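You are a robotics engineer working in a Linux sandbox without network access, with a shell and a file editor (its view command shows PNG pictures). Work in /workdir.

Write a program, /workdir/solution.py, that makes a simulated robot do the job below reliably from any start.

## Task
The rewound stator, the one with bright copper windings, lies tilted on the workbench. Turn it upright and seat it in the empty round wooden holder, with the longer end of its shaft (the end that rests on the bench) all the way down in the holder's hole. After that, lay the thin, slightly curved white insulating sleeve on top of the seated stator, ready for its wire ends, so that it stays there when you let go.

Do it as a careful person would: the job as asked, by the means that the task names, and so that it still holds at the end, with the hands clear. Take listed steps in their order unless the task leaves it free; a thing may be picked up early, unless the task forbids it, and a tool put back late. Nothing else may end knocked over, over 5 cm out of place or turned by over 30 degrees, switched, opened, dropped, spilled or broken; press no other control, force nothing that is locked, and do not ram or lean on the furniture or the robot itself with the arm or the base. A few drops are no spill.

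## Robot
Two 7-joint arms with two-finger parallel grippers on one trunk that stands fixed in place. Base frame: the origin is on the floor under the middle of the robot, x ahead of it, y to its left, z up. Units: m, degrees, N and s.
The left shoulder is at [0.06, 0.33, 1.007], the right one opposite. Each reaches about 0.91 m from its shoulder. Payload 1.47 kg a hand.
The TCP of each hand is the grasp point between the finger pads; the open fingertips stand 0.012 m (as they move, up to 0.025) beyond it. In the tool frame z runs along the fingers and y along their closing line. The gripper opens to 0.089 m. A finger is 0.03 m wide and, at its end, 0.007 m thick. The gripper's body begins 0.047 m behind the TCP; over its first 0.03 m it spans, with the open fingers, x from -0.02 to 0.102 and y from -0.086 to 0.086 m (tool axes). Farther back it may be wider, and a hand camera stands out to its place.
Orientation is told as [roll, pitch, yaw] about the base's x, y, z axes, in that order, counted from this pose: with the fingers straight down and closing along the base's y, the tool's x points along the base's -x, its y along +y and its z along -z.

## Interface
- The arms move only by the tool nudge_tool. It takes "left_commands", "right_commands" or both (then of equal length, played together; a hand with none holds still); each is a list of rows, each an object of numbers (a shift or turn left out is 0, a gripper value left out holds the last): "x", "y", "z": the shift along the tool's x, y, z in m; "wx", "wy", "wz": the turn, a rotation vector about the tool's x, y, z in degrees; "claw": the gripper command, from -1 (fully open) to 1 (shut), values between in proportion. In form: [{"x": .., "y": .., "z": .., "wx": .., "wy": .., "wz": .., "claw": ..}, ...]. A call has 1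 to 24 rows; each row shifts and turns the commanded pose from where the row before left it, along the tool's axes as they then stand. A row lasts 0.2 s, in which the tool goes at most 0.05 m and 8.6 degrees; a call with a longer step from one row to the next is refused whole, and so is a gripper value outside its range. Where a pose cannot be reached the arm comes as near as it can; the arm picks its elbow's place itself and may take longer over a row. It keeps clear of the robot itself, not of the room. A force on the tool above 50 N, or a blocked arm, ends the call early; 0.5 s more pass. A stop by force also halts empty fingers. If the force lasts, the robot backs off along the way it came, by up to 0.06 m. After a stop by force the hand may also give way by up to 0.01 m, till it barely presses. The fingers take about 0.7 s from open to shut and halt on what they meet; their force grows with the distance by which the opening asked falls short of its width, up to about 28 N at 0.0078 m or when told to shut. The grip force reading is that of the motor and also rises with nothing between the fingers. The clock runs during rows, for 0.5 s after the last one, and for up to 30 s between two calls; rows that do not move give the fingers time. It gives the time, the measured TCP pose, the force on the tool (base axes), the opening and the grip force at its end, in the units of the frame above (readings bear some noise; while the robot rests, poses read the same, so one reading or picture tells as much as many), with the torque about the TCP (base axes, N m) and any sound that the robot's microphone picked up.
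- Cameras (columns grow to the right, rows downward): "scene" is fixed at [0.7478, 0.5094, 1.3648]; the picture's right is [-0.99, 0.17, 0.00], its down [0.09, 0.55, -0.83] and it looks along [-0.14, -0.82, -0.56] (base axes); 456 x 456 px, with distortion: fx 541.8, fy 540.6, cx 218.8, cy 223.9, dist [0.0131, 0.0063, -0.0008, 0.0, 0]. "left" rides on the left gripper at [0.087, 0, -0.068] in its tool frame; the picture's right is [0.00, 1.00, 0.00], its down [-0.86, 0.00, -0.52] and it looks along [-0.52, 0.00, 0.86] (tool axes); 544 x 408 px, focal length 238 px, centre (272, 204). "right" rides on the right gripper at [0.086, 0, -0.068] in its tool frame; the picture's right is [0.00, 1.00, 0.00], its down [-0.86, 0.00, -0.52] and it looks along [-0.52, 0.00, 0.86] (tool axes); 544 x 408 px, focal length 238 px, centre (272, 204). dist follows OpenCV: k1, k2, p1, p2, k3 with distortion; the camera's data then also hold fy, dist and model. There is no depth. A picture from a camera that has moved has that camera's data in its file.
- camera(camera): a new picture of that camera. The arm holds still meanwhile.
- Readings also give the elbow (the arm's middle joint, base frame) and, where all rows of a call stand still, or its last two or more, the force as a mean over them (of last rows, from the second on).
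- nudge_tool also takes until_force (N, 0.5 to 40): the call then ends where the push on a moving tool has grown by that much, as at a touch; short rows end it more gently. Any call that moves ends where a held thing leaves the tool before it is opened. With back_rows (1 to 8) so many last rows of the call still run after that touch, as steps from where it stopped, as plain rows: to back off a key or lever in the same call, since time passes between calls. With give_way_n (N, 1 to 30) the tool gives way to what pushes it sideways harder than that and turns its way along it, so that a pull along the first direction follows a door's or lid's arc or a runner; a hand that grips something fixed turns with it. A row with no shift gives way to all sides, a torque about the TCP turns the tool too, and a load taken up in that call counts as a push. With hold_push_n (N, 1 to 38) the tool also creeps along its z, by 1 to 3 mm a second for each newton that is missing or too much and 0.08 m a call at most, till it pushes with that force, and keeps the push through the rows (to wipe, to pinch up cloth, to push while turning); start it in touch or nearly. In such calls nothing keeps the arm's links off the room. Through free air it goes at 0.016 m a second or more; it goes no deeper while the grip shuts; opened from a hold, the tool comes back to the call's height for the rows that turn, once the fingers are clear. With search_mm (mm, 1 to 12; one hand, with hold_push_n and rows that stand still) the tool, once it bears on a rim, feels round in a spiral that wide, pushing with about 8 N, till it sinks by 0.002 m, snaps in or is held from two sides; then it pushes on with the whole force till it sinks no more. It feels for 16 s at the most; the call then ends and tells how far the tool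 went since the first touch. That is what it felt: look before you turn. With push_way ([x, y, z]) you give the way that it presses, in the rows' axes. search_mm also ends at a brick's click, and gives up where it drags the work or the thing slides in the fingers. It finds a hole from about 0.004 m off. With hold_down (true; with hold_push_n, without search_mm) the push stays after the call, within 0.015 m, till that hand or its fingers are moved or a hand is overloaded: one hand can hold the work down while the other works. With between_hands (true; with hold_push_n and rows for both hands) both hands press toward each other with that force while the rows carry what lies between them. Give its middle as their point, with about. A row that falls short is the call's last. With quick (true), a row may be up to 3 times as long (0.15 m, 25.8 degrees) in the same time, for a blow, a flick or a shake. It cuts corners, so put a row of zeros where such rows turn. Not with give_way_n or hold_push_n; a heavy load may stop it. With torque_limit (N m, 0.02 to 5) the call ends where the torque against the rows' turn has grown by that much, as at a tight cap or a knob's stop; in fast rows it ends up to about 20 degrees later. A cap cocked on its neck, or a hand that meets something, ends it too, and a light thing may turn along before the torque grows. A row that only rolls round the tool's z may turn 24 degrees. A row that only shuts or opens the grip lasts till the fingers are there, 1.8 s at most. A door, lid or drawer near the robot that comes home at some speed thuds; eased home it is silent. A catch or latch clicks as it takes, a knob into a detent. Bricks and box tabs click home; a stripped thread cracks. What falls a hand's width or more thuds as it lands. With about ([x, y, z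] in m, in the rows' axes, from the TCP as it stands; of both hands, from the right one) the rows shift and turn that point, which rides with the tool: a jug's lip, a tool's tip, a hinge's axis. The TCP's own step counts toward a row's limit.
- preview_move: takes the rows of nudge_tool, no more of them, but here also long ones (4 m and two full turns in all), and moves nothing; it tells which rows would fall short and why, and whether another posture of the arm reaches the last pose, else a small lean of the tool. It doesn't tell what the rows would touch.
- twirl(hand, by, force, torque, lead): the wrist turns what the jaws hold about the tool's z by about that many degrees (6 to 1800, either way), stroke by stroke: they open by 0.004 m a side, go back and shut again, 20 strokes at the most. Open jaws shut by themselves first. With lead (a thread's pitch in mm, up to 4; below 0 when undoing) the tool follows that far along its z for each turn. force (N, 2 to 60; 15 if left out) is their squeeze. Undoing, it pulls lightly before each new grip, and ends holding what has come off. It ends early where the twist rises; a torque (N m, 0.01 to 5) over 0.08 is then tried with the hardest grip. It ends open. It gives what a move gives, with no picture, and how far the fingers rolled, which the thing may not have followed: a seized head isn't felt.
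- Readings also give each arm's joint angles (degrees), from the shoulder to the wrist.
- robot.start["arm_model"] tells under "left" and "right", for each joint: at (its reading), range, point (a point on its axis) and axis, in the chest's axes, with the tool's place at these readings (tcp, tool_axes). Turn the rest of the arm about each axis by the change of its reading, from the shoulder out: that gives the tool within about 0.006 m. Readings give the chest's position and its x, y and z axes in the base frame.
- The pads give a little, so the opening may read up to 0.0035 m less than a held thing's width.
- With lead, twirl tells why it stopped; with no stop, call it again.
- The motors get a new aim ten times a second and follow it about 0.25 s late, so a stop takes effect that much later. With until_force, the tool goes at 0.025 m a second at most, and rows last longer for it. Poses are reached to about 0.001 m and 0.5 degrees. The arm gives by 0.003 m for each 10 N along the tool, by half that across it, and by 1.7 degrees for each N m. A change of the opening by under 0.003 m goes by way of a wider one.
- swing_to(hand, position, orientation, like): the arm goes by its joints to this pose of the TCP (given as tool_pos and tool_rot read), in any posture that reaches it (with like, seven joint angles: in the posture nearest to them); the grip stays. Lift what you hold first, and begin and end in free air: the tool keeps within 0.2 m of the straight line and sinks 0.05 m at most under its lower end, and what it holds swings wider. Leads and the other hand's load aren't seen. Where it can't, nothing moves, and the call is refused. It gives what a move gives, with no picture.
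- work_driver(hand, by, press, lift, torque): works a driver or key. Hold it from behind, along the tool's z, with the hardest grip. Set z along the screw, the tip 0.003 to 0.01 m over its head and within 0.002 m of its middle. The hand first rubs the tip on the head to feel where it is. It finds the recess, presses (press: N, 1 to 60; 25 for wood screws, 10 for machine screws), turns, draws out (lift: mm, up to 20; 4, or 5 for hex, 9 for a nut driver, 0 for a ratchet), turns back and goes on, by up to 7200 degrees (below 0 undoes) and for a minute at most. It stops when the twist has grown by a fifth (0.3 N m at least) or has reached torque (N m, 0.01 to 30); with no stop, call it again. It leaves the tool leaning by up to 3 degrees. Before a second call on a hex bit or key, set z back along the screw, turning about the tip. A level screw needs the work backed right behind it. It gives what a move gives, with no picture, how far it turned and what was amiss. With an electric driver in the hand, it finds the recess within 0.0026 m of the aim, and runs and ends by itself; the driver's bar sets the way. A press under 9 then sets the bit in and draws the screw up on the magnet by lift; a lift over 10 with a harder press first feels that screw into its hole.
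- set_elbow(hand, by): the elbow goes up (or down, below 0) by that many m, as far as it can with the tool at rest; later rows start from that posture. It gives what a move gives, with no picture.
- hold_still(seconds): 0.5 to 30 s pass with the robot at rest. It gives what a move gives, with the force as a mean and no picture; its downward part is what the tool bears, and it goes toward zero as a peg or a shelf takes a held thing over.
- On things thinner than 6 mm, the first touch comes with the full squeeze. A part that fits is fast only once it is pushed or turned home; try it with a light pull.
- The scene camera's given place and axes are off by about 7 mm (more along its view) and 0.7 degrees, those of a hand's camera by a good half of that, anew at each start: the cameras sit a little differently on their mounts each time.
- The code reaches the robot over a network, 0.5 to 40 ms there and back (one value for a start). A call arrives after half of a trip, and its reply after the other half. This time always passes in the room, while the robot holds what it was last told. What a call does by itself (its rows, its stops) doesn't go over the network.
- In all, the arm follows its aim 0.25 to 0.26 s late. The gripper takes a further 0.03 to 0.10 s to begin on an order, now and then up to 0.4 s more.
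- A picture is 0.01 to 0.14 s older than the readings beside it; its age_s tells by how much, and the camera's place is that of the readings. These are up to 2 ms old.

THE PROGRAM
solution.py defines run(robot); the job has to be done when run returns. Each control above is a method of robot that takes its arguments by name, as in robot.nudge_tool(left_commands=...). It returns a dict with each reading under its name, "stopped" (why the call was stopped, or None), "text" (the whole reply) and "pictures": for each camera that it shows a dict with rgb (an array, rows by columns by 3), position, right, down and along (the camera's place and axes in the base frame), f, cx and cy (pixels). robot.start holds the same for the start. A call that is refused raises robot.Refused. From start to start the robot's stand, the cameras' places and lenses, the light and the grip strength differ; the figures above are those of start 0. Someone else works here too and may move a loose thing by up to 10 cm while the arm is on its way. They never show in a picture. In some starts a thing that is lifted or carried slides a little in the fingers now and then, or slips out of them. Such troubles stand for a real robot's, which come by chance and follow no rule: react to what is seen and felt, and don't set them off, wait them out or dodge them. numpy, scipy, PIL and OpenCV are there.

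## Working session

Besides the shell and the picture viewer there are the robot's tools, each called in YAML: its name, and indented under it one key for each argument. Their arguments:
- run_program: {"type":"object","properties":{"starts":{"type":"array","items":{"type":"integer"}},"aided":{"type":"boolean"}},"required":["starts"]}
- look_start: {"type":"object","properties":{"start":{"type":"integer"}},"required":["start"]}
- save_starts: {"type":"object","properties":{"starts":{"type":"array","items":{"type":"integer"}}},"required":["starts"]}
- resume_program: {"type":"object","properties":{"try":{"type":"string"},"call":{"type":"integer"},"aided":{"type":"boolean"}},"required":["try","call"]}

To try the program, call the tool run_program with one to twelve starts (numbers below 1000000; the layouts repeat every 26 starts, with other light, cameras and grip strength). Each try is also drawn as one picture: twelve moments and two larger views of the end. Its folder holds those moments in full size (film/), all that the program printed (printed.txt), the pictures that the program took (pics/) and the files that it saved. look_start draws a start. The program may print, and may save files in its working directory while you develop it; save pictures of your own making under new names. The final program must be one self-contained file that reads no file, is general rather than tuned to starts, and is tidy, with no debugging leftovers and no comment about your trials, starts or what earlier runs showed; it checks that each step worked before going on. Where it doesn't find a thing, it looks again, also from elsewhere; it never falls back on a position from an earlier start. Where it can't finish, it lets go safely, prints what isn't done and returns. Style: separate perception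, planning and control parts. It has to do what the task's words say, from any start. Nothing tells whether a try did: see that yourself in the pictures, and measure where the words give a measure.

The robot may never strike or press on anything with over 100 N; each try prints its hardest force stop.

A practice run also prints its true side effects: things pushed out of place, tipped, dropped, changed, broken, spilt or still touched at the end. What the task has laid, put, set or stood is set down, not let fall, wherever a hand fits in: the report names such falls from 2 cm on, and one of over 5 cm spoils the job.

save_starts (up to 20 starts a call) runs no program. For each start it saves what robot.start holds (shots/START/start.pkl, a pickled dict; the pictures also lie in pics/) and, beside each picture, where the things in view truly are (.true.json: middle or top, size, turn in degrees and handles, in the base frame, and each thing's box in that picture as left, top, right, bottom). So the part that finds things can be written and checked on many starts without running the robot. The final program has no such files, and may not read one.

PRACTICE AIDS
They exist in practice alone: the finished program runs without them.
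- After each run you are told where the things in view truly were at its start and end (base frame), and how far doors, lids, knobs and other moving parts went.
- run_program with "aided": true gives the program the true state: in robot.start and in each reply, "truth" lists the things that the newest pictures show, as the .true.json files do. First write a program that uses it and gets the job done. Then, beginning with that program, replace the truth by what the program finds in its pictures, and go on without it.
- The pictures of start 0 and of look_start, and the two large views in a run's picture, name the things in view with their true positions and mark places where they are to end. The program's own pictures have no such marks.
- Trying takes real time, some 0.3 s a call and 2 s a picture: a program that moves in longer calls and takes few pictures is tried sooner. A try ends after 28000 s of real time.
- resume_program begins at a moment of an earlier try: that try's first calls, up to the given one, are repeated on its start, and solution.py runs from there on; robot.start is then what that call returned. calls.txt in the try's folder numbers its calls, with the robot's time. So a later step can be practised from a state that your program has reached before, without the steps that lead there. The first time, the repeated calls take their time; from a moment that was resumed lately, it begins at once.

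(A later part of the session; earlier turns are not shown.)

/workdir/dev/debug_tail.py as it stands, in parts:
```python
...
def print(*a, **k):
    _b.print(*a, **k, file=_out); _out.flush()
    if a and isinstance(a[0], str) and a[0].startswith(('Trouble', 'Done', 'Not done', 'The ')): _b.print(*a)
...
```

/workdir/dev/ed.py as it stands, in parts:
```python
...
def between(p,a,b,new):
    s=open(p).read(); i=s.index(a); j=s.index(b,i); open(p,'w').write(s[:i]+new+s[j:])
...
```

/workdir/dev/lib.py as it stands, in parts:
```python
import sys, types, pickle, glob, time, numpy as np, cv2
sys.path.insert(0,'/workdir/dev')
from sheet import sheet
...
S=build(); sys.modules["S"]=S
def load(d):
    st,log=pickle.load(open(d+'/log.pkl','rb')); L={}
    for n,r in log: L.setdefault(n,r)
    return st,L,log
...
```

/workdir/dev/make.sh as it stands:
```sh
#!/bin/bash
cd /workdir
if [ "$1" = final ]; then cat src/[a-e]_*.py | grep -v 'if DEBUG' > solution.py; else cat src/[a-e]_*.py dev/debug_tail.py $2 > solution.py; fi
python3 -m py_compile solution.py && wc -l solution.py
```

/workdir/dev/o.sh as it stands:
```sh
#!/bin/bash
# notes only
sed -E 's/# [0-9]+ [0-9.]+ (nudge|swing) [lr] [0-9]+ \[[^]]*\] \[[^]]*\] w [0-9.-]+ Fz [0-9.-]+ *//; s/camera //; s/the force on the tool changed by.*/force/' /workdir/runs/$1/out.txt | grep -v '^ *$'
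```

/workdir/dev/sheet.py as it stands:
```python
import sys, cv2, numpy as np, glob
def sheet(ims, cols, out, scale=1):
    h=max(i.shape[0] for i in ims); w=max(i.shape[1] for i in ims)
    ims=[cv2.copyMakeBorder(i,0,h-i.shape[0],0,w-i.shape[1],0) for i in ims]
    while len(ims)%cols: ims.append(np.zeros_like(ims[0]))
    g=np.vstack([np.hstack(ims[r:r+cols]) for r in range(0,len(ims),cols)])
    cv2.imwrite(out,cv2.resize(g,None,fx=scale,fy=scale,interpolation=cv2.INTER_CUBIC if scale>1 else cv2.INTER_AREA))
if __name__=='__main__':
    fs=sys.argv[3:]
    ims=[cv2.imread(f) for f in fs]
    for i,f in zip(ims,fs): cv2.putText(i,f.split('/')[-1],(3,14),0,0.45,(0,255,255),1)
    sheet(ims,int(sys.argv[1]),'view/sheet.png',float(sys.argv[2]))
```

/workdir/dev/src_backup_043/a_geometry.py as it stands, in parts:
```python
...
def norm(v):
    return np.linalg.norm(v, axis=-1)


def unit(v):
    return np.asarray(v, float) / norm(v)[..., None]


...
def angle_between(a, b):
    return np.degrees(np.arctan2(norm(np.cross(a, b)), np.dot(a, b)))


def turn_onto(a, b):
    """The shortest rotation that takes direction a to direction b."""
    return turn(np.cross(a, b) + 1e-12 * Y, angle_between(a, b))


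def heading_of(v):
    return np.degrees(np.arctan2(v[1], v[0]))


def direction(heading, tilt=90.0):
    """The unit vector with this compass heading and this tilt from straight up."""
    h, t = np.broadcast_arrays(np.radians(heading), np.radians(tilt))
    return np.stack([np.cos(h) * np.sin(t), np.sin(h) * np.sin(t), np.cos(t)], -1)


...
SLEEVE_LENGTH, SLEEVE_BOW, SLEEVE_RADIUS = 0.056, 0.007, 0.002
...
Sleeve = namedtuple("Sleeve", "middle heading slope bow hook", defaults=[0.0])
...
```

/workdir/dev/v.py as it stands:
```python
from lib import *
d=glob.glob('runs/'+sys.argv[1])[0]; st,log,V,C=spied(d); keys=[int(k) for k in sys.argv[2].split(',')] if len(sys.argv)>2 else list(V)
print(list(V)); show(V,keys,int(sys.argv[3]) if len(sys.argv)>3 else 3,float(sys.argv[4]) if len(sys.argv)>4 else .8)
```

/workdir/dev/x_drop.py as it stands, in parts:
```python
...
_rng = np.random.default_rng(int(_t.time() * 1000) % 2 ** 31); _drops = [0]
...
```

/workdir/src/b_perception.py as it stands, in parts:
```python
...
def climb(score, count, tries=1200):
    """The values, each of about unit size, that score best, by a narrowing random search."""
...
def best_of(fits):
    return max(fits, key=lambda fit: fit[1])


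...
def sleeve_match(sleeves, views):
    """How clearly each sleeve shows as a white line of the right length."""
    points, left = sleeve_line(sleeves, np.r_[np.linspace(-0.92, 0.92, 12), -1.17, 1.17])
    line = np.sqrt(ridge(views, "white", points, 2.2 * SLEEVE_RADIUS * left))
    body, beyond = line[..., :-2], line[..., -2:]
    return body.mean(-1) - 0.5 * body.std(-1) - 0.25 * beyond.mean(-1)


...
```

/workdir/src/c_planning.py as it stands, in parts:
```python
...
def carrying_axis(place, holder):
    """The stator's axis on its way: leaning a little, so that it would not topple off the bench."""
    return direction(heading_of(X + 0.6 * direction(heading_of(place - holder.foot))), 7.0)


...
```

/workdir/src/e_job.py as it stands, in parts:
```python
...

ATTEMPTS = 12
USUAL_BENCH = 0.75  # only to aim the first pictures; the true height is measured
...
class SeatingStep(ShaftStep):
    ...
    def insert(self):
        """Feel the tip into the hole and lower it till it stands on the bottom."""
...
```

```bash
cd /workdir; cat > /tmp/e6.py <<'EOF'
import sys; sys.path.insert(0,'dev'); from ed import *
between(P, '''    index, heading, bow = (values.ravel()''', '''    values, score = climb(lambda v: sleeve_match''', '''    guesses = []
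    for heading, bow in product(headings, bows):
        sleeves = Sleeve(places, heading, slope, bow * SLEEVE_BOW)
        scores = sleeve_match(sleeves, views)
        guesses.append((sleeves._replace(middle=places[scores.argmax()]), scores.max()))
    guess, _ = best_of(guesses)

    def varied(v):
        middle = guess.middle + v[..., :3] * [0.002, 0.002, 0.001 * (len(views) > 1)]
        return Sleeve(middle, guess.heading + 4 * v[..., 3], slope, guess.bow + 0.0015 * v[..., 4], 0.002 * v[..., 5])

''')
EOF
python3 /tmp/e6.py; OMP_NUM_THREADS=1 python3 dev/t34.py; dev/o.sh 043_start115 | head -60 | cut -c1-230 | grep -v '^# [0-9]* \(left\|right\) *$'
```

```text
calibrate      5.8 s  peak 36 MB
stator wide    18.3 s  peak 110 MB
stator close   12.2 s  peak 88 MB
holder         0.9 s  peak 30 MB
sleeve wide    10.3 s  peak 76 MB
upright        0.4 s  peak 24 MB
plan seating   2.1 s  peak 2 MB
plan pick      6.2 s  peak 2 MB
plan lay       1.7 s  peak 0 MB
wires          0.2 s  peak 29 MB
329.652
# 19 right fits [(0, 40), (0, 39), (56, 65), (90, 43), (137, 48), (30, 36), (56, 61), (55, 60)] way [(56, 82), (124, 63)] 
# 30 right fits [(0, 42), (0, 36), (56, 69), (90, 43), (137, 49), (24, 36), (56, 64), (67, 48)] way [(56, 84), (123, 68)] stator [718.8, -233.5, 800.8] 8.5039 55.9 
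holder 0.68 holderfit 0.7 
# 38 right holder 0.75 holderfit 0.73 holder [724.9, -109.9, 760.6] level 0.7621
# 44 left holderfit 0.72 offset [1.4, -1.9, 0.0]
# 47 right still 0.7 0.9 
# 53 left holderfit 0.71 watch [724.9, -109.9, 760.6] [-0.0, -0.2, 0.0]
held 0.52 0.45 hold [-114.9, -0.0, 49.8] [939.9, 0.0, -341.5] tip [3.5, -118.1, 6.7] axis [71.3, -76.1, 994.5]
stopped in row 8 (right hand): the held thing left the tool; the comma
Trouble: the stator slipped out of the fingers.
# 66 right seated 0.28 0.28 stands None
# 77 right fits [(0, 39), (0, 39), (56, 69), (90, 41), (137, 50), (35, 40), (57, 65), (60, 52)] way [(56, 87), (122, 68)] stator [743.8, -244.0, 800.1] -51.2351 55.9 
# 85 right holder 0.75 holderfit 0.73 holder [724.7, -109.9, 760.2] level 0.7606
# 91 left holderfit 0.73 offset [1.3, -1.4, 0.0]
# 94 right still 0.68 0.3 
# 100 left holderfit 0.72 watch [724.7, -109.9, 760.2] [0.0, 0.1, 0.0]
held 0.55 0.44 hold [-115.6, 0.0, 47.4] [947.3, -0.0, -320.5] tip [1.1, -140.4, 5.3] axis [99.4, -66.5, 992.8]
stopped in row 9 (right hand): the held thing left the tool; the comma heard: thud
Trouble: the stator slipped out of the fingers.
# 113 right seated 0.24 0.3 stands None
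# 124 right fits [(0, 35), (0, 34), (56, 34), (90, 35), (137, 42), (31, 35), (41, 36), (77, 37)] fits [(0, 40), (0, 39), (56, 65), (90, 43), (137, 48), (34, 38), (56, 60), (58, 58)] way [(56, 82), (125, 66)] 
# 136 right fits [(0, 42), (0, 48), (56, 40), (90, 50), (137, 47), (18, 50), (55, 46), (77, 43)] 
# 156 right fits [(0, 39), (0, 39), (56, 46), (90, 47), (137, 45), (27, 39), (44, 45), (77, 40)] 
# 172 right fits [(0, 43), (0, 44), (56, 41), (90, 42), (137, 43), (36, 45), (40, 48), (77, 39)] Trouble: the stator is nowhere to be seen.
# 178 right seated 0.24 0.32 stands None
# 189 right fits [(0, 33), (0, 34), (56, 35), (90, 37), (137, 42), (26, 37), (50, 42), (50, 40)] fits [(0, 43), (0, 44), (56, 41), (90, 42), (137, 43), (36, 45), (40, 48), (77, 39)] 
# 209 right fits [(0, 39), (0, 39), (56, 47), (90, 47), (137, 42), (20, 37), (43, 43), (78, 41)] 
```

```bash
cd /workdir; grep -n '^# \(9[5-9]\|10[0-6]\) ' runs/043_start115/out.txt | cut -c1-230; grep -h -B1 -A0 'left the tool' runs/043_start11[26]/out.txt | cut -c1-200; sed -n 100,104p runs/043_start115/calls.txt; python3 - <<'EOF'
import pickle
st,log=pickle.load(open('/workdir/runs/043_start115/log.pkl','rb'))
for i in (53,100):
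    n,k,r=log[i]; print(n,len(k['right_commands']),r['text'][:420].replace('\n',' | '))
EOF
python3 dev/v.py 043_start115 100,110,113 3 .8 > /dev/null
```

```text
84:# 96 172.7 nudge r 13 [771, -282, 839] [14, 41, -12, 89, 13, 27, 39] w 0.0497 Fz 0.9 
85:# 97 173.8 nudge r 1 [771, -282, 839] [13, 41, -11, 89, 13, 26, 38] w 0.0115 Fz -0.6 
86:# 98 178.7 nudge r 21 [732, -262, 890] [9, 47, -24, 106, -49, -57, 43] w 0.0115 Fz -7.4 
87:# 99 179.4 nudge r 1 [731, -262, 890] [9, 47, -24, 106, -49, -57, 43] w 0.0115 Fz -7.2 
88:# 100 camera left holderfit 0.72 watch [724.7, -109.9, 760.2] [0.0, 0.1, 0.0]
90:# 101 182.5 nudge r 19 [731, -246, 954] [11, 38, -25, 106, -56, -52, 50] w 0.0 Fz 0.3 stopped in row 9 (right hand): the held thing left the tool; the comma heard: thud
91:# 102 183.6 nudge r 1 [731, -248, 955] [10, 38, -25, 107, -56, -52, 50] w 0.0494 Fz -0.3 
92:# 103 185.1 nudge r 5 [732, -248, 999] [9, 33, -24, 104, -64, -48, 57] w 0.0494 Fz 0.0 
94:# 104 186.0 nudge l 2 [611, 7, 950] [5, 19, 35, 117, 71, -6, 26] w 0.0887 Fz -0.1 
95:# 105 188.3 swing l 0 [520, 360, 1100] [6, -29, -9, 136, -4, 37, -1] w 0.0887 Fz 0.6 
96:# 106 189.2 nudge l 2 [520, 360, 1099] [6, -29, -9, 136, -4, 37, -1] w 0.0887 Fz -0.9 
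# 51 101.8 nudge r 1 [765, -227, 838] [10, 44, -2, 79, 3, 40, -1] w 0.0116 Fz -0.1 
# 52 104.6 nudge r 20 [743, -230, 874] [0, 32, 10, 112, 5, -8, -12] w 0.0001 Fz 0.3 stopped in row 12 (right hand): the held thing left the tool; the comm
--
held 0.56 0.44 hold [-113.7, -0.0, 41.9] [957.8, 0.0, -287.4] tip [-3.5, -124.6, 9.4] axis [127.2, -53.4, 990.4]
# 102 184.6 nudge r 17 [731, -240, 950] [-45, 46, 50, 118, -33, -28, -8] w 0.0001 Fz 0.3 stopped in row 7 (right hand): the held thing left the tool; the comma
--
held 0.58 0.49 hold [-112.3, -0.0, 44.6] [948.0, 0.0, -318.2] tip [0.8, -126.4, 9.5] axis [94.7, -65.1, 993.4]
# 158 273.9 nudge r 17 [732, -229, 949] [-15, 35, 11, 111, -53, -38, 31] w 0.0 Fz -0.5 stopped in row 8 (right hand): the held thing left the tool; the comma
--
# 50 97.9 nudge r 1 [816, -277, 838] [6, 56, -3, 59, 5, 49, -6] w 0.0115 Fz 0.3 
# 51 100.6 nudge r 20 [796, -280, 873] [-4, 39, 10, 98, 10, 1, -20] w 0.0002 Fz 0.1 stopped in row 11 (right hand): the held thing left the tool; the comm
100 179.4 s camera
101 182.5 s nudge_tool
102 183.6 s nudge_tool
103 185.1 s nudge_tool
104 186.0 s nudge_tool
nudge_tool 18 time_s: 106.6 | left_tool_pos: [0.6147, 0.0056, 0.9383] | left_tool_rot: [48.5, -11.9, -119.3] | left_contact_force: [0.0, -0.5, -0.5] | left_torque: [-0.02, 0.0, 0.0] | left_grip_width: 0.0887 | left_grip_force: 0.0 | left_joint angles: [-2.2, 23.4, 43.9, 115.1, 72.8, -10.5, 20.6] | left_elbow: [0.2135, 0.2985, 1.2596] | right_tool_pos: [0.7326, -0.2409, 0.9554] | right_tool_rot: [-14.7, 65.7, -167.0] | right_contact_force: [-0.7, 0.3, 0
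nudge_tool 19 time_s: 182.5 | left_tool_pos: [0.6143, 0.0054, 0.9377] | left_tool_rot: [48.4, -11.8, -119.2] | left_contact_force: [0.4, 0.5, 0.5] | left_torque: [-0.03, -0.01, -0.01] | left_grip_width: 0.0887 | left_grip_force: 0.1 | left_joint angles: [-0.7, 23.0, 42.2, 114.9, 74.2, -10.0, 19.8] | left_elbow: [0.212, 0.2977, 1.2608] | right_tool_pos: [0.7311, -0.2457, 0.9544] | right_tool_rot: [-14.3, 67.0, -166.6] | right_contact_force: [0.6, 1.4, 0
```

View /workdir/view/sheet.png

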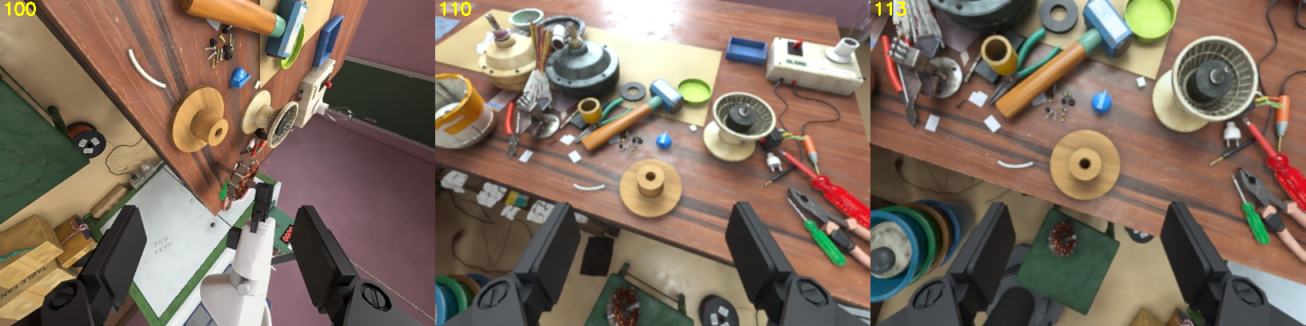

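```bash
cd /workdir; python3 -c "import mujoco" 2>&1 | tail -1; python3 -c "import numba" 2>&1 | tail -1; which gcc cc g++ clang; cat dev/x_drop.py; python3 - <<'EOF'
import glob,re
for d in sorted(glob.glob('/workdir/runs/*/out.txt')):
    L=open(d).read().split('\n'); n=0
    for i,l in enumerate(L):
        if 'left the tool' in l and not any('DROP' in x for x in L[i:i+4]):
            m=re.search(r'nudge r (\d+) \[(\d+), (-?\d+), (\d+)\].*row (\d+)',l); nxt=next((re.search(r'stator \[([^\]]*)\] (\S+) (\S+)',x) for x in L[i:i+45] if re.search(r'stator \[',x)),None)
            prev=next((x for x in L[max(0,i-3):i][::-1] if ' tip ' in x),''); p=re.search(r'tip (\[[^\]]*\]) axis (\[[^\]]*\])',prev)
            print(d[14:-8],'rows %s/%s'%(m.group(5),m.group(1)),m.group(2,3,4),p.group(1,2) if p else '','->',nxt.group(1,2,3) if nxt else '')
EOF
```

```text
ModuleNotFoundError: No module named 'numba'

import time as _t
_rng = np.random.default_rng(int(_t.time() * 1000) % 2 ** 31); _drops = [0]
_real = SeatingStep.bring_over_hole
ATTEMPTS = 7
def _dropping(self):
    if _drops[0] >= 3: return _real(self)
    _drops[0] += 1
    (stand, _), axes = self.plan.path[-1]
    axis = carrying_axis(stand, self.watch.holder)
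    self.carry(*self.plan.path[1:-3], (Stance(stand, axis), axes)); self.check_hold()
    over = mouth_of(self.watch.holder) + CARRYING_GAP * UP
    poses = [tool_for(self.hold, Stance(foot, axis), axes) for foot in (np.r_[stand[:2], over[2]], over)]
    rows = self.arm.rows_through(poses, 0.012)
    k = int(_rng.integers(3, max(5, len(rows) - 4)))
    rows = rows[:k + 2]; rows[k]['claw'] = 1 - 2 * 0.0135 / FULL_OPENING
    self.arm.play(rows); self.arm.rest(3)
    note('DROP at row', k, 'tip', self.stance.foot - self.watch.holder.foot)
    self.arm.grip(0.0); raise Trouble('dropped on purpose')
SeatingStep.bring_over_hole = _dropping
Job.lay_sleeve = lambda self: Nonewhich: no gcc in (/usr/local/sbin:/usr/local/bin:/usr/sbin:/usr/bin:/sbin:/bin)
which: no cc in (/usr/local/sbin:/usr/local/bin:/usr/sbin:/usr/bin:/sbin:/bin)
which: no g++ in (/usr/local/sbin:/usr/local/bin:/usr/sbin:/usr/bin:/sbin:/bin)
which: no clang in (/usr/local/sbin:/usr/local/bin:/usr/sbin:/usr/bin:/sbin:/bin)
Traceback (most recent call last):
  File "<stdin>", line 8, in <module>
AttributeError: 'NoneType' object has no attribute 'group'
```

```bash
cd /tmp; python3 -c "import mujoco; print(mujoco.__version__)"; python3 - <<'EOF'
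import glob,re
for d in sorted(glob.glob('/workdir/runs/*/out.txt')):
    L=open(d).read().split('\n'); n=0
    for i,l in enumerate(L):
        if 'left the tool' in l and not any('DROP' in x for x in L[i:i+4]):
            m=re.search(r'nudge r (\d+) \[(\d+), (-?\d+), (\d+)\].*row (\d+)',l); nxt=next((re.search(r'stator \[([^\]]*)\] (\S+) (\S+)',x) for x in L[i:i+45] if re.search(r'stator \[',x)),None)
            if not m: continue
            prev=next((x for x in L[max(0,i-3):i][::-1] if ' tip ' in x),''); p=re.search(r'tip (\[[^\]]*\]) axis (\[[^\]]*\])',prev)
            print(d[14:-8].replace('_start','/'),'%s/%s'%(m.group(5),m.group(1)),*m.group(2,3,4),*(p.group(1,2) if p else ''),'->',*([nxt.group(1),nxt.group(2)[:5],nxt.group(3)[:4]] if nxt else ''))
EOF
```

```text
3.10.0
016/13 10/18 769 -216 954 [-1.3, -121.6, 6.7] [-43.1, -15.9, 998.9] -> 754.4, -254.7, 798.5 -136. 55.9
016/13 16/24 786 -268 878 -> 798.5, -240.0, 799.0 -95.7 55.9
018/101 7/17 708 -228 950 [-9.2, -124.9, 9.3] [40.1, 19.3, 999.0] ->
022/2 16/21 736 -229 886 -> 734.8, -234.4, 799.8 13.77 55.9
022/2 8/17 729 -224 950 [15.9, -123.3, 10.0] [50.8, 20.1, 998.5] -> 737.6, -233.2, 822.8 -8.56 0.1
025/2 18/21 670 -273 810 -> 725.3, -267.9, 809.7 2.924 137.
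025/2 18/21 667 -273 807 -> 742.1, -267.2, 789.5 -176. 55.9
027/2 21/21 686 -257 798 -> 751.0, -271.6, 809.8 -6.42 137.
027/2 20/20 683 -259 799 -> 735.6, -271.9, 809.7 -6.97 137.
027/2 16/17 676 -282 808 -> 728.4, -283.3, 808.8 14.32 137.
029/2 24/24 680 -255 800 -> 745.2, -269.7, 809.6 -4.76 137.
029/2 9/21 734 -272 867 ->
032/0 13/17 768 -218 945 [-0.5, -123.2, 12.0] [42.1, 9.7, 999.1] -> 757.9, -270.2, 799.2 -137. 55.9
032/0 17/24 747 -287 878 -> 760.6, -258.0, 799.6 -90.8 55.9
032/0 13/24 762 -281 873 -> 757.7, -252.9, 799.9 -77.8 55.9
034/0 21/21 797 -287 889 -> 819.0, -267.4, 800.9 59.54 55.9
034/1 10/21 795 -231 867 -> 769.6, -233.4, 800.6 11.61 55.9
034/1 15/24 761 -248 879 -> 755.8, -223.5, 799.8 -65.2 55.9
034/1 21/24 758 -246 886 -> 776.8, -240.3, 800.2 -17.1 55.9
037/3 16/21 781 -282 884 -> 759.3, -284.5, 799.7 10.37 55.9
037/5 11/21 744 -231 873 -> 713.8, -234.5, 799.8 11.86 55.9
038/9 11/17 763 -240 951 [-4.5, -123.5, 10.1] [47.2, 15.1, 998.8] ->
039/2 10/20 748 -229 869 -> 718.4, -234.8, 800.0 8.503 55.9
039/2 19/21 732 -269 892 -> 732.2, -256.1, 800.6 -28.7 55.9
039/2 20/21 730 -268 896 -> 728.3, -261.4, 800.1 -3.59 55.9
039/2 10/20 752 -261 869 -> 725.6, -264.0, 800.3 -2.83 55.9
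039/2 16/20 735 -267 885 -> 715.4, -267.4, 800.2 -5.48 55.9
039/9 21/21 780 -288 882 -> 776.2, -280.4, 800.0 22.87 55.9
039/9 19/21 775 -276 891 -> 794.4, -283.1, 800.4 19.42 55.9
041/5 19/20 727 -237 888 -> 721.5, -233.3, 799.3 18.58 55.9
042/5 11/20 744 -231 873 -> 713.6, -237.9, 799.0 10.69 55.9
042/5 18/20 728 -236 885 -> 719.8, -240.9, 799.2 14.47 55.9
043/112 12/20 743 -230 874 -> 710.7, -235.1, 799.8 10.26 55.9
043/112 7/17 731 -240 950 [-3.5, -124.6, 9.4] [127.2, -53.4, 990.4] -> 728.4, -234.4, 821.0 -3.70 0.1
043/112 8/17 732 -229 949 [0.8, -126.4, 9.5] [94.7, -65.1, 993.4] -> 733.1, -237.7, 818.5 13.02 0.1
043/115 8/18 733 -241 955 [3.5, -118.1, 6.7] [71.3, -76.1, 994.5] -> 743.8, -244.0, 800.1 -51.2 55.9
043/115 9/19 731 -246 954 [1.1, -140.4, 5.3] [99.4, -66.5, 992.8] ->
043/116 11/20 796 -280 873 -> 764.1, -285.3, 799.5 8.894 55.9
```

```bash
cd /workdir; cat > dev/dropsim.py <<'EOF'
# my own rough model: stator slipping out of two pads beside the holder, near the bench's edge
import sys; sys.path.insert(0,'/workdir/dev')
from lib import *
import mujoco
from scipy.spatial.transform import Rotation as R
from multiprocessing import Pool
from collections import Counter
def cyl(r,lo,hi,m,x=''): return f'<geom type="cylinder" size="{r} {(hi-lo)/2}" pos="0 0 {(hi+lo)/2}" mass="{m}" {x}/>'
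def q(A): return ' '.join(map(str,np.roll(R.from_matrix(A).as_quat(),1)))
def v(a): return ' '.join(map(str,a))
def trial(a):
    seed,tip,vel,lean,heading,slant=a; g=np.random.default_rng(seed); tip=np.array(tip,float); vel=np.array(vel,float)
    f=S.direction(heading); left=S.direction(heading+90)
    fw,sd=lean[0]+g.normal()*1.2,lean[1]+g.normal()*1.0
    axis=S.unit(S.UP+np.tan(np.radians(fw))*f+np.tan(np.radians(sd))*left); T=S.turn_onto(S.UP,axis)
    z=T@S.direction(heading,180-slant); y=T@left; A=np.stack([np.cross(y,z),y,z],1)
    c,s_,_=S.direction(slant); tcp=tip+(.098+.001+.0175*c+.015*s_+g.normal()*.001)*axis-.007*z
    pads=''.join(f'<body pos="0 {k*.0095} .004"><joint name="p{k}" type="slide" axis="0 {-k} 0" damping="350" armature="1" limited="true" range="-.01 .006"/><geom name="pad{k}" type="box" size=".014 .0035 .0205" mass=".05" priority="1" condim="4" friction="1.2 .003 .0001" contype="2" conaffinity="0"/></body>' for k in (1,-1))
    xml=f'''<mujoco><option timestep=".001" cone="elliptic" impratio="10" integrator="implicitfast"/><default><geom condim="{g.choice([3,4,6])}" friction="{g.uniform(.4,.9)} .004 .0001" solref="{g.uniform(.004,.012)} 1"/></default><worldbody>
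    <geom type="box" size=".4 1 .02" pos="{.4-.075} 0 -.02"/>{cyl(.04,0,.09,1).replace('pos="0 0','pos=".152 -.119')}
    <body><freejoint/>{cyl(.055,0,.012,.08)}{cyl(.022,.012,.05,.04)}</body>
    <body name="st" pos="{v(tip)}" quat="{q(T)}"><freejoint/>{cyl(.006,0,.122,.1,'conaffinity="3"')}{cyl(.0075,.048,.098,.02,'conaffinity="3"')}{cyl(.05,.065,.081,.53)}{cyl(.044,.06,.086,.2)}</body>
    <body pos="{v(tcp)}" gravcomp="1"><inertial pos="0 0 0" mass="1000" diaginertia="1 1 1"/><joint type="slide" axis="1 0 0"/><joint type="slide" axis="0 1 0"/><joint type="slide" axis="0 0 1"/><body quat="{q(A)}">{pads}</body></body>
    </worldbody><equality><joint joint1="p1" joint2="p-1" solref=".003 1"/></equality></mujoco>'''
    m=mujoco.MjModel.from_xml_string(xml); d=mujoco.MjData(m); d.qfrc_applied[15:17]=28
    for i in range(80): d.qvel[12:15]=0; mujoco.mj_step(m,d)
    d.qvel[6:9]+=vel; mu=g.uniform(*MU)
    for k in (1,-1): m.geom(f'pad{k}').friction[:2]=mu,.003*mu/1.2
    for i in range(30): d.qvel[12:15]=vel; mujoco.mj_step(m,d,10)
    m.geom('pad1').contype=0; m.geom('pad-1').contype=0
    for i in range(50):
        d.qvel[12:15]=0; mujoco.mj_step(m,d,100)
        if d.qpos[9]<-.15 or (i>8 and np.abs(d.qvel[6:12]).max()<.02): break
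    ax=d.body('st').xmat.reshape(3,3)[:,2]; core=d.qpos[7:10]+.073*ax; t=S.angle_between(ax,S.UP)
    kind='OFF' if core[2]<0 else 'up' if t<15 else 'lying' if t<75 else 'rim' if t<105 else 'OVER'
    return kind,core,S.heading_of(ax),S.norm(d.qpos[:2])
MU=(.01,.10)
def report(name,jobs,p):
    O=p.map(trial,jobs,8); C=Counter(o[0] for o in O); n=len(O); L=[o for o in O if o[0]=='lying']
    h=np.array([o[2] for o in L]); x=np.array([o[1][0] for o in L])*1000
    print('%-34s'%(name,),' '.join('%s %2.0f'%(k,100*C[k]/n) for k in ('OFF','OVER','rim','up','lying')),'| heading',np.percentile(h,[10,50,90]).round() if len(L) else '','core x',np.percentile(x,[10,50,90]).round() if len(L) else '','holder>2cm %.0f'%(100*np.mean([o[3]>.02 for o in O])),flush=True)
EOF
cat > dev/t35.py <<'EOF'
from dropsim import *
g=np.random.default_rng(0)
def jobs(n,dx,lean,ys,heading=23,slant=72,h=.066): return [(i,(dx,g.uniform(*ys),h),(0,.06,0),lean,heading,slant) for i in range(n)]
with Pool(2) as p:
    for lean in ((2.5,0),(4.5,-5.5),(8,-11),(0,-8),(0,-13),(-4,-10),(12,0),(0,10)):
        t=time.time(); report(('near',lean),jobs(200,0,lean,(-.13,-.09)),p)
    print(time.time()-t)
EOF
cd dev; OMP_NUM_THREADS=1 timeout 560 python3 t35.py
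```

```text
('near', (2.5, 0))                 OFF 34 OVER  0 rim  0 up 34 lying 32 | heading [-132.   14.  106.] core x [-54.  60.  73.] holder>2cm 2
('near', (4.5, -5.5))              OFF 53 OVER  0 rim  0 up  2 lying 46 | heading [-34.  72. 105.] core x [-11.  18.  72.] holder>2cm 5
('near', (8, -11))                 OFF  0 OVER  0 rim  0 up  0 lying 100 | heading [-69. -22.  24.] core x [36. 60. 68.] holder>2cm 0
('near', (0, -8))                  OFF 66 OVER  0 rim  0 up  0 lying 34 | heading [-54. -35.  15.] core x [29. 47. 58.] holder>2cm 1
('near', (0, -13))                 OFF  0 OVER  0 rim  0 up  0 lying 100 | heading [-68. -49. -36.] core x [19. 38. 49.] holder>2cm 0
('near', (-4, -10))                OFF 17 OVER  0 rim  0 up  2 lying 82 | heading [-124.  -66.  -42.] core x [-42.  18.  35.] holder>2cm 0
('near', (12, 0))                  OFF  8 OVER  0 rim  0 up 10 lying 81 | heading [-26.  14.  46.] core x [58. 73. 80.] holder>2cm 2
('near', (0, 10))                  OFF 78 OVER  0 rim  2 up  0 lying 20 | heading [-14. 108. 114.] core x [-21. -15.  70.] holder>2cm 4
12.766680717468262
```

```bash
cd /workdir/dev; cat > t36.py <<'EOF'
from dropsim import *
g=np.random.default_rng(0)
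def job(i,phase,dx,mag,hd):
    w=g.uniform(20,28); slant=g.choice([60,72,72,84]); lean=(mag*np.cos(np.radians(hd-w)),mag*np.sin(np.radians(hd-w)))
    if phase=='lift': return (i,(dx,g.uniform(-.14,-.118),g.uniform(.01,.066)),(0,0,.06),lean,w,slant)
    lo,hi={'near':(-.135,-.085),'edge':(-.085,-.05),'base':(-.05,-.025),'boss':(-.025,0)}[phase]; y=g.uniform(lo,hi)
    return (i,(dx*-y/.124,y,.066),(-dx/.124*.06,g.uniform(.02,.065),0),lean,w,slant)
def row(dx,mag,hd,p,n=120):
    s='dx %2d lean %2d hd %4d '%(dx*1000,mag,hd)
    for ph in ('lift','near','edge','base','boss'):
        O=p.map(trial,[job(i,ph,dx,mag,hd) for i in range(n)],6); C=Counter(o[0] for o in O); x=[o[1][0] for o in O if o[0]!='OFF']
        s+='| %s off %2.0f ov %2.0f x90 %2.0f '%(ph,100*C['OFF']/n,100*(C['OVER']+C['rim'])/n,np.percentile(x,90)*1000 if x else 0)
    print(s,flush=True)
if __name__=='__main__':
  with Pool(2) as p:
    for a in ((0,0,0),(0,7,-31),(0,14,-31),(0,14,-55),(0,18,-31),(0,18,-55),(0,18,-10),(0,24,-45),(.02,14,-55),(.02,18,-55)): row(*a,p)
EOF
OMP_NUM_THREADS=1 timeout 570 python3 t36.py
```

```text
dx  0 lean  0 hd    0 | lift off 12 ov  1 x90 45 | near off 32 ov  1 x90 60 | edge off 17 ov 13 x90 62 | base off 24 ov 42 x90 121 | boss off 33 ov 48 x90 20 
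dx  0 lean  7 hd  -31 | lift off 38 ov  1 x90 60 | near off 59 ov  1 x90 73 | edge off 48 ov 11 x90 156 | base off 29 ov 44 x90 158 | boss off 11 ov 78 x90 120 
dx  0 lean 14 hd  -31 | lift off  0 ov  1 x90 62 | near off  0 ov  2 x90 64 | edge off  2 ov 35 x90 118 | base off  2 ov 81 x90 151 | boss off  2 ov 98 x90 166 
dx  0 lean 14 hd  -55 | lift off  2 ov  0 x90 44 | near off  0 ov  0 x90 52 | edge off  2 ov 45 x90 76 | base off  8 ov 87 x90 124 | boss off  5 ov 94 x90 147 
dx  0 lean 18 hd  -31 | lift off  0 ov  0 x90 67 | near off  0 ov  0 x90 69 | edge off  1 ov 32 x90 90 | base off  3 ov 78 x90 166 | boss off  0 ov 100 x90 182 
dx  0 lean 18 hd  -55 | lift off  1 ov  1 x90 51 | near off  0 ov  0 x90 58 | edge off  5 ov 48 x90 77 | base off  7 ov 87 x90 104 | boss off  1 ov 99 x90 108 
dx  0 lean 18 hd  -10 | lift off 12 ov  1 x90 70 | near off  8 ov  0 x90 74 | edge off  2 ov 38 x90 159 | base off  2 ov 88 x90 172 | boss off  0 ov 100 x90 149 
dx  0 lean 24 hd  -45 | lift off  2 ov  0 x90 67 | near off  0 ov  0 x90 66 | edge off  3 ov 62 x90 79 | base off  2 ov 88 x90 116 | boss off  0 ov 100 x90 143 
dx 20 lean 14 hd  -55 | lift off  0 ov  0 x90 69 | near off  0 ov  0 x90 65 | edge off  0 ov 41 x90 79 | base off  1 ov 89 x90 130 | boss off  2 ov 98 x90 125 
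dx 20 lean 18 hd  -55 | lift off  0 ov  0 x90 70 | near off  0 ov  0 x90 67 | edge off  0 ov 58 x90 80 | base off  3 ov 93 x90 114 | boss off  4 ov 96 x90 95 
```

```bash
cd /workdir; cat > /tmp/e7.py <<'EOF'
import sys; sys.path.insert(0,'dev'); from ed import *
sub(C, '''    """The stator's axis on its way: leaning a little, so that it would not topple off the bench."""
    return direction(heading_of(X + 0.6 * direction(heading_of(place - holder.foot))), 7.0)''',
'''    """The stator's axis on its way: leaning clearly away from the bench's edge and from the holder.

    Should it fall, it then topples straight onto the bench instead of wobbling and rolling off.
    """
    return direction(heading_of(X + 0.9 * direction(heading_of(place - holder.foot))), 17.0)''')
sub(P, '''        return Sleeve(middle, guess.heading + 4 * v[..., 3], slope, guess.bow + 0.0015 * v[..., 4], 0.002 * v[..., 5])
''', '''        bow, hook = guess.bow + 0.0015 * v[..., 4], 0.002 * v[..., 5]
        return Sleeve(middle, guess.heading + 4 * v[..., 3], slope, bow, hook)
''')
sub('/workdir/dev/x_drop.py', "k = int(_rng.integers(3, max(5, len(rows) - 4)))", "k = int(_rng.integers(3, 9))")
sub('/workdir/dev/x_drop.py', "_drops[0] >= 3", "_drops[0] >= 4")
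sub('/workdir/dev/x_drop.py', "ATTEMPTS = 7", "ATTEMPTS = 12")
sub('/workdir/dev/x_drop.py', "0.0135 / FULL", "0.0122 / FULL")
EOF
python3 /tmp/e7.py; dev/make.sh x dev/x_drop.py; cat dev/t24.py | head -30
```

```text
1759 solution.py
from lib import *
S.DEBUG=False
st=pickle.load(open('runs/020_start1/log.pkl','rb'))[0]
K=S.Kinematics(st,'right')
from multiprocessing import Pool
def one(a):
    Hxy,off,tilt=a; H=S.Stance(np.array([*Hxy,.76]),S.UP); row=''; t=time.time()
    for hd in range(-180,180,30):
        ax=S.direction(hd,tilt); T=S.stator_at(H.foot+[*off,S.core_height(tilt)],ax)
        pts=S.STATOR.surface(T); low=T.foot if tilt<100 else T.foot+.122*ax
        if low[0]<Hxy[0]-.075 or S.apart(low,H.foot)<.055: row+='    .'; continue
        try:
            if tilt>80:
                p=S.plan_tipping(K,T,H); row+='%5d'%S.wrap(S.heading_of(p.poses[-1].axes[:,1])-S.heading_of(p.poses[1].axes[:,1]))
            else:
                p=S.plan_seating(K,T,H,[]); row+='%5d'%round(S.angle_between(p.poses[1].axes[:,2],-p.end))
        except S.Trouble as e: row+='   NO'
    return '%-36s%s  %.0fs'%(a,row,(time.time()-t)/12)
tilt=float(sys.argv[1])
print(' '*36+''.join('%5d'%h for h in range(-180,180,30)))
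A=[((.775,-.11),(dx,dy),tilt) for dy in (-.18,-.11,.11) for dx in (-.05,0,.05,.09)]+[((.775,-.11),(.11,0),tilt)]
with Pool(2) as p:
    for r in p.imap(one,A): print(r)
```

run_program:
  starts: [0,1,2,9]
  aided: true

```text
start 0: the program ran to its end; ended at 816 s after 480 calls; force stops 0; side effects: white plug was pushed out of place; picture: runs/044_start0/film.png
truly, at the start (base frame, m): rewound stator middle [0.768, -0.284, 0.799], turned 98.0 degrees; right stator holder hole top [0.775, -0.16, 0.766], turned -90.0 degrees; curved glass sleeve middle [0.739, -0.051, 0.762]; slot paper middle [0.762, 0.101, 0.76], turned -2.0 degrees; paper press lever middle [0.806, 0.1, 0.813], turned to -0.0 degrees (shut 0.0, open 31.0); slot paper middle [0.791, 0.008, 0.76], turned -122.0 degrees; taped mixer shell middle [0.78, 0.251, 0.805], turned -90.0 degrees; slot paper middle [0.822, 0.044, 0.76], turned -102.0 degrees; slot paper press middle [0.841, 0.107, 0.793], turned -90.0 degrees; slot paper middle [0.826, 0.039, 0.761], turned -102.0 degrees; red wire stripper middle [0.809, 0.17, 0.765], turned -142.0 degrees; wooden stator holder middle [0.775, -0.16, 0.785], turned -90.0 degrees; red wire stripper handle middle [0.83, 0.159, 0.764], turned to 0.0 degrees (shut 10.0, open -14.0)
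truly, at the end (base frame, m): rewound stator middle [0.875, -0.381, 0.799], turned 156.0 degrees; right stator holder hole top [0.775, -0.16, 0.766], turned -90.0 degrees; curved glass sleeve middle [0.739, -0.051, 0.762]; green screwdriver middle [0.79, -0.429, 0.768], turned 41.0 degrees; combination pliers middle [0.789, -0.476, 0.768], turned -99.0 degrees
truly, parts that move: paper press lever turns from 0 (shut) to 31 (open) degrees: -0 at the start, -0 to -0 on the way, -0 at the end; red wire stripper handle turns from 10 (shut) to -14 (open) degrees: 0 at the start, 0 to 0 on the way, 0 at the end; cream motor shaft turns from 0 (shut) to 360 (open) degrees: -0 at the start, -0 to -0 on the way, -0 at the end; grey motor shaft turns from 0 (shut) to 360 (open) degrees: 0.1 at the start, 0.1 to 0.1 on the way, 0.1 at the end; fan stand spindle turns from 0 (shut) to 360 (open) degrees: -0 at the start, -0 to -0 on the way, 0 at the end; combination pliers handle turns from -1 (shut) to 28 (open) degrees: -0 at the start, -1 to -0 on the way, -1 at the end; speed switch stem turns from 0 (shut) to 135 (open) degrees: 0 at the start, 0 to 0 on the way, 0 at the end
Trouble: dropped on purpose.
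Trouble: the right hand was stopped on its way.
Trouble: the right hand was stopped on its way.
Trouble: dropped on purpose.
Trouble: dropped on purpose.
Trouble: dropped on purpose.
Trouble: the stator lies where the hand cannot take it.
Trouble: the stator lies where the hand cannot take it.
Trouble: the stator lies where the hand cannot take it.
Trouble: the stator lies where the hand cannot take it.
Trouble: the stator lies where the hand cannot take it.
Trouble: the stator lies where the hand cannot take it.
Not done: the stator is not seated, and the sleeve is not laid on it.

start 1: the program ran to its end; ended at 751 s after 452 calls; force stops 0; side effects: white plug was pushed out of place; picture: runs/044_start1/film.png
truly, at the start (base frame, m): rewound stator middle [0.768, -0.234, 0.799], turned 98.0 degrees; right stator holder hole top [0.775, -0.11, 0.766], turned -90.0 degrees; curved glass sleeve middle [0.739, -0.001, 0.762]; slot paper middle [0.762, 0.151, 0.76], turned -2.0 degrees; paper press lever middle [0.806, 0.15, 0.813], turned to -0.0 degrees (shut 0.0, open 31.0); slot paper middle [0.791, 0.058, 0.76], turned -122.0 degrees
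truly, at the end (base frame, m): rewound stator middle [0.877, -0.331, 0.799], turned 177.0 degrees; right stator holder hole top [0.775, -0.11, 0.766], turned -90.0 degrees; curved glass sleeve middle [0.739, -0.001, 0.762]; taped mixer shell middle [0.78, 0.301, 0.805], turned -90.0 degrees; green screwdriver middle [0.79, -0.381, 0.768], turned 36.0 degrees; combination pliers middle [0.788, -0.426, 0.768], turned -98.0 degrees; combination pliers handle middle [0.8, -0.451, 0.768], turned to -1.0 degrees (shut -1.0, open 28.0)
truly, parts that move: paper press lever turns from 0 (shut) to 31 (open) degrees: -0 at the start, -0 to -0 on the way, -0 at the end; combination pliers handle turns from -1 (shut) to 28 (open) degrees: -0 at the start, -1 to -0 on the way, -1 at the end; red wire stripper handle turns from 10 (shut) to -14 (open) degrees: 0 at the start, 0 to 0 on the way, 0 at the end; grey motor shaft turns from 0 (shut) to 360 (open) degrees: 0.1 at the start, 0.1 to 0.1 on the way, 0.1 at the end; fan stand spindle turns from 0 (shut) to 360 (open) degrees: -0 at the start, -0 to -0 on the way, 0 at the end; speed switch stem turns from 0 (shut) to 135 (open) degrees: 0 at the start, 0 to 0 on the way, 0 at the end
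Trouble: the stator slipped out of the fingers.
Trouble: dropped on purpose.
Trouble: dropped on purpose.
Trouble: dropped on purpose.
Trouble: the stator lies where the hand cannot take it.
Trouble: the stator lies where the hand cannot take it.
Trouble: the stator lies where the hand cannot take it.
Trouble: the stator lies where the hand cannot take it.
Trouble: the stator lies where the hand cannot take it.
Trouble: the stator lies where the hand cannot take it.
Trouble: the stator lies where the hand cannot take it.
Trouble: the stator lies where the hand cannot take it.
Not done: the stator is not seated, and the sleeve is not laid on it.

start 2: the program ran to its end; ended at 676 s after 403 calls; force stops 0; side effects: none; picture: runs/044_start2/film.png
truly, at the start (base frame, m): rewound stator middle [0.718, -0.234, 0.799], turned 98.0 degrees; right stator holder hole top [0.725, -0.11, 0.766], turned -90.0 degrees; curved glass sleeve middle [0.689, -0.001, 0.762]; paper press lever middle [0.756, 0.15, 0.813], turned to -0.0 degrees (shut 0.0, open 31.0); slot paper middle [0.712, 0.151, 0.76], turned -2.0 degrees; green screwdriver middle [0.739, -0.378, 0.768], turned 43.0 degrees; slot paper middle [0.741, 0.058, 0.76], turned -122.0 degrees; combination pliers middle [0.738, -0.425, 0.768], turned -98.0 degrees; wooden stator holder middle [0.725, -0.11, 0.785], turned -90.0 degrees; slot paper middle [0.772, 0.094, 0.76], turned -102.0 degrees; slot paper middle [0.776, 0.089, 0.761], turned -102.0 degrees; slot paper press middle [0.791, 0.157, 0.793], turned -90.0 degrees; taped mixer shell middle [0.73, 0.301, 0.805], turned -90.0 degrees; combination pliers handle middle [0.751, -0.451, 0.768], turned to -0.0 degrees (shut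 -1.0, open 28.0); steel screw middle [0.784, -0.026, 0.762], turned 154.0 degrees; small rubber foot middle [0.791, -0.021, 0.764], turned -90.0 degrees
truly, at the end (base frame, m): rewound stator middle [0.724, -0.107, 0.827], turned 62.0 degrees; right stator holder hole top [0.725, -0.108, 0.766], turned -90.0 degrees; curved glass sleeve middle [0.689, -0.001, 0.762]; taped mixer shell middle [0.73, 0.301, 0.805], turned -90.0 degrees; green screwdriver middle [0.739, -0.378, 0.768], turned 43.0 degrees; combination pliers middle [0.738, -0.425, 0.768], turned -98.0 degrees; combination pliers handle middle [0.751, -0.451, 0.768], turned to -0.0 degrees (shut -1.0, open 28.0); paper press lever middle [0.756, 0.15, 0.813], turned to -0.0 degrees (shut 0.0, open 31.0); right stator wire end middle [0.729, -0.068, 0.869]; red wire stripper middle [0.759, 0.22, 0.765], turned -142.0 degrees; red screwdriver middle [0.822, -0.398, 0.773], turned 55.0 degrees; slot paper middle [0.712, 0.151, 0.76], turned -2.0 degrees; red wire stripper handle middle [0.78, 0.209, 0.764], turned to 0.0 degrees (shut 10.0, open -14.0)
truly, parts that move: paper press lever turns from 0 (shut) to 31 (open) degrees: -0 at the start, -0 to -0 on the way, -0 at the end; combination pliers handle turns from -1 (shut) to 28 (open) degrees: -0 at the start, -0 to -0 on the way, -0 at the end; grey motor shaft turns from 0 (shut) to 360 (open) degrees: 0.1 at the start, 0.1 to 0.1 on the way, 0.1 at the end; red wire stripper handle turns from 10 (shut) to -14 (open) degrees: 0 at the start, 0 to 0 on the way, 0 at the end; fan stand spindle turns from 0 (shut) to 360 (open) degrees: -0 at the start, -0 to -0 on the way, 0 at the end; speed switch stem turns from 0 (shut) to 135 (open)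 degrees: 0 at the start, 0 to 0 on the way, 0 at the end
Trouble: the stator slipped out of the fingers.
Trouble: the stator slipped out of the fingers.
Trouble: the right hand was stopped on its way.
Trouble: the stator slipped out of the fingers.
Trouble: dropped on purpose.
Trouble: the stator slipped out of the fingers.
Done: the stator is seated and the sleeve lies on top of it.

start 9: the program ran to its end; ended at 672 s after 398 calls; force stops 0; side effects: speed switch was pushed out of place; picture: runs/044_start9/film.png
truly, at the start (base frame, m): rewound stator middle [0.768, -0.284, 0.799], turned 98.0 degrees; right stator holder hole top [0.775, -0.16, 0.766], turned -90.0 degrees; curved glass sleeve middle [0.739, -0.051, 0.762]
truly, at the end (base frame, m): rewound stator middle [0.775, -0.148, 0.827], turned 132.0 degrees; right stator holder hole top [0.775, -0.148, 0.766], turned -91.0 degrees; curved glass sleeve middle [0.739, -0.051, 0.762]; taped mixer shell middle [0.78, 0.251, 0.805], turned -90.0 degrees; green screwdriver middle [0.789, -0.428, 0.768], turned 43.0 degrees; combination pliers middle [0.788, -0.475, 0.768], turned -98.0 degrees
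truly, parts that move: paper press lever turns from 0 (shut) to 31 (open) degrees: -0 at the start, -0 to -0 on the way, -0 at the end; red wire stripper handle turns from 10 (shut) to -14 (open) degrees: 0 at the start, 0 to 0 on the way, 0 at the end; cream motor shaft turns from 0 (shut) to 360 (open) degrees: -0 at the start, -0 to -0 on the way, -0 at the end; grey motor shaft turns from 0 (shut) to 360 (open) degrees: 0.1 at the start, 0.1 to 0.1 on the way, 0.1 at the end; fan stand spindle turns from 0 (shut) to 360 (open) degrees: -0 at the start, -0 to -0 on the way, 0 at the end; combination pliers handle turns from -1 (shut) to 28 (open) degrees: -0 at the start, -0 to -0 on the way, -0 at the end; speed switch stem turns from 0 (shut) to 135 (open) degrees: 0 at the start, 0 to 0 on the way, 0 at the end; green long-nose pliers handle turns from 2 (shut) to -22 (open) degrees: -0 at the start, -0 to -0 on the way, -0 at the end
Trouble: dropped on purpose.
Trouble: the right hand was stopped on its way.
Trouble: dropped on purpose.
Trouble: dropped on purpose.
Trouble: dropped on purpose.
Trouble: the stator slipped out of the fingers.
Done: the stator is seated and the sleeve lies on top of it.
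```

```bash
cd /workdir; for s in 0 1 2 9; do echo == $s; dev/o.sh 044_start$s | grep -o 'DROP.*\|stator \[[^]]*\] [-0-9.]* [0-9.]*\|stopped in row [0-9]* (right hand): the held\|Trouble: the r.*' | sed 's/stopped in row \([0-9]*\).*/SLIP\1/; s/\(\.[0-9]\)[0-9]*/\1/g; s/Trouble: the r.*/BLOCKED/; s/DROP at row/DROP/' | uniq | head -12 | tr '\n' ';'; echo; done; grep -h -B0 'hand was stopped' -B3 runs/044_start[029]/out.txt | grep 'stopped in' | cut -c1-120; python3 - <<'EOF'
import pickle,numpy as np
st,log=pickle.load(open('/workdir/runs/044_start0/log.pkl','rb')); T={}
for n,k,r in log[:60]:
    for t in r.get('truth') or []:
        p=t.get('centre') or t.get('top')
        if p and abs(p[0]-.8)<.2 and -.5<p[1]<-.05: T.setdefault((t['name'],tuple(np.round(p,2))),(np.round((np.array(p)-[.775,-.16,.76])*1000).astype(int).tolist(),t.get('size')))
for k,v in T.items():
    if 'screw' not in k[0] or 'driver' in k[0]: print(k[0],*v,end='; ')
EOF
```

```text
== 0
stator [768.8, -283.0, 800.5] 8.0 55.9;DROP 6 tip [1.2, -87.9, 67.9];stator [828.8, -294.2, 800.7] -35.8 55.9;BLOCKED;stator [829.0, -294.2, 800.3] -35.9 55.9;BLOCKED;stator [829.0, -294.3, 800.3] -35.8 55.9;DROP 3 tip [2.5, -141.1, 66.0];stator [815.0, -315.2, 800.0] -21.2 55.9;DROP 8 tip [1.2, -124.2, 66.5];stator [838.1, -366.6, 803.6] -36.9 53.0;DROP 5 tip [10.6, -212.9, 68.1];
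== 1
stator [767.9, -233.6, 800.4] 8.2 55.9;SLIP15;stator [757.6, -235.8, 798.7] 11.0 55.9;DROP 4 tip [-0.5, -111.0, 68.2];stator [801.5, -268.3, 800.3] -54.1 55.9;DROP 4 tip [-1.2, -164.9, 57.7];stator [791.8, -287.2, 819.9] 6.6 0.1;DROP 5 tip [-0.6, -177.7, 68.5];stator [876.3, -330.6, 797.8] 10.5 55.9;stator [876.5, -331.8, 799.9] 12.8 55.9;stator [876.7, -331.8, 800.2] 12.9 55.9;stator [877.1, -330.9, 800.2] 11.3 55.9;
== 2
stator [718.9, -234.0, 799.9] 8.4 55.9;SLIP11;stator [715.2, -234.0, 799.9] 11.7 55.9;SLIP21;stator [760.4, -217.8, 799.4] 18.8 55.9;BLOCKED;stator [760.1, -217.8, 800.5] 18.9 55.9;SLIP12;stator [736.8, -221.4, 800.0] 17.6 55.9;DROP 3 tip [-0.5, -108.4, 67.6];stator [728.1, -182.1, 805.3] 94.7 46.1;SLIP13;
== 9
stator [768.7, -284.4, 800.0] 8.0 55.9;DROP 4 tip [0.1, -111.0, 69.6];stator [858.8, -233.5, 799.4] 24.1 55.9;BLOCKED;stator [858.1, -233.7, 800.0] 24.2 55.9;DROP 5 tip [23.6, -60.0, 68.3];stator [859.1, -273.5, 800.2] -50.1 55.9;DROP 8 tip [18.7, -88.3, 66.2];stator [850.8, -196.0, 800.7] 9.5 55.9;DROP 4 tip [15.2, -41.3, 68.3];stator [845.6, -218.6, 799.9] 0.9 55.9;SLIP13;
# 110 203.9 nudge r 13 [864, -324, 853] [-1, 64, -2, 45, 12, 48, 20] w 0.0501 Fz 0.0 stopped in row 12 (right hand): the
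# 152 273.7 nudge r 13 [864, -323, 850] [0, 65, -2, 45, 13, 48, 20] w 0.0501 Fz 0.1 stopped in row 13 (right hand): the 
# 153 269.8 nudge r 13 [803, -204, 858] [8, 53, 1, 61, 2, 50, -11] w 0.0501 Fz 1.0 stopped in row 11 (right hand): the f
# 110 202.5 nudge r 12 [892, -215, 842] [15, 68, -12, 49, -7, 28, 1] w 0.0497 Fz -0.4 stopped in row 12 (right hand): th
rewound stator [-7, -124, 39] [0.1, 0.1, 0.122]; right stator holder hole [0, 0, 6] [0.015, 0.015]; curved glass sleeve [-36, 109, 2] None; green screwdriver [14, -268, 8] [0.12, 0.018, 0.015]; combination pliers [13, -315, 8] [0.176, 0.095, 0.016]; wooden stator holder [0, 0, 25] [0.11, 0.11, 0.05]; small rubber foot [66, 89, 4] [0.008, 0.008, 0.008]; slot paper [79, 109, 0] [0.024, 0.016, 0.0]; fan stand spindle [152, -119, 84] None; small fan stand [152, -119, 40] [0.106, 0.106, 0.08]; blue mixer knob [104, 8, 10] [0.034, 0.034, 0.02]; white two-pin plug [120, -207, 8] [0.039, 0.024, 0.017]; large rubber foot [90, 55, 4] [0.012, 0.012, 0.008]; medium rubber foot [88, 68, 4] [0.009, 0.009, 0.008]; black test probe [96, -222, 4] [0.092, 0.008, 0.007]; red screwdriver [97, -288, 13] [0.178, 0.031, 0.027]; rotary speed switch [173, -212, 21] [0.042, 0.049, 0.069]; nylon coupling block [157, -42, 3] [0.014, 0.012, 0.007]; right stator wire end [3, -97, 76] None; left stator wire end [10, -147, 76] None; speed switch stem [154, -178, 21] None; rewound stator [11, -134, 68] [0.1, 0.1, 0.122]; right stator wire end [-10, -125, 109] None; left stator wire end [7, -172, 96] None; rewound stator [54, -135, 39] [0.1, 0.1, 0.122]; right stator wire end [70, -138, 86] None; left stator wire end [74, -178, 32] None; 
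```

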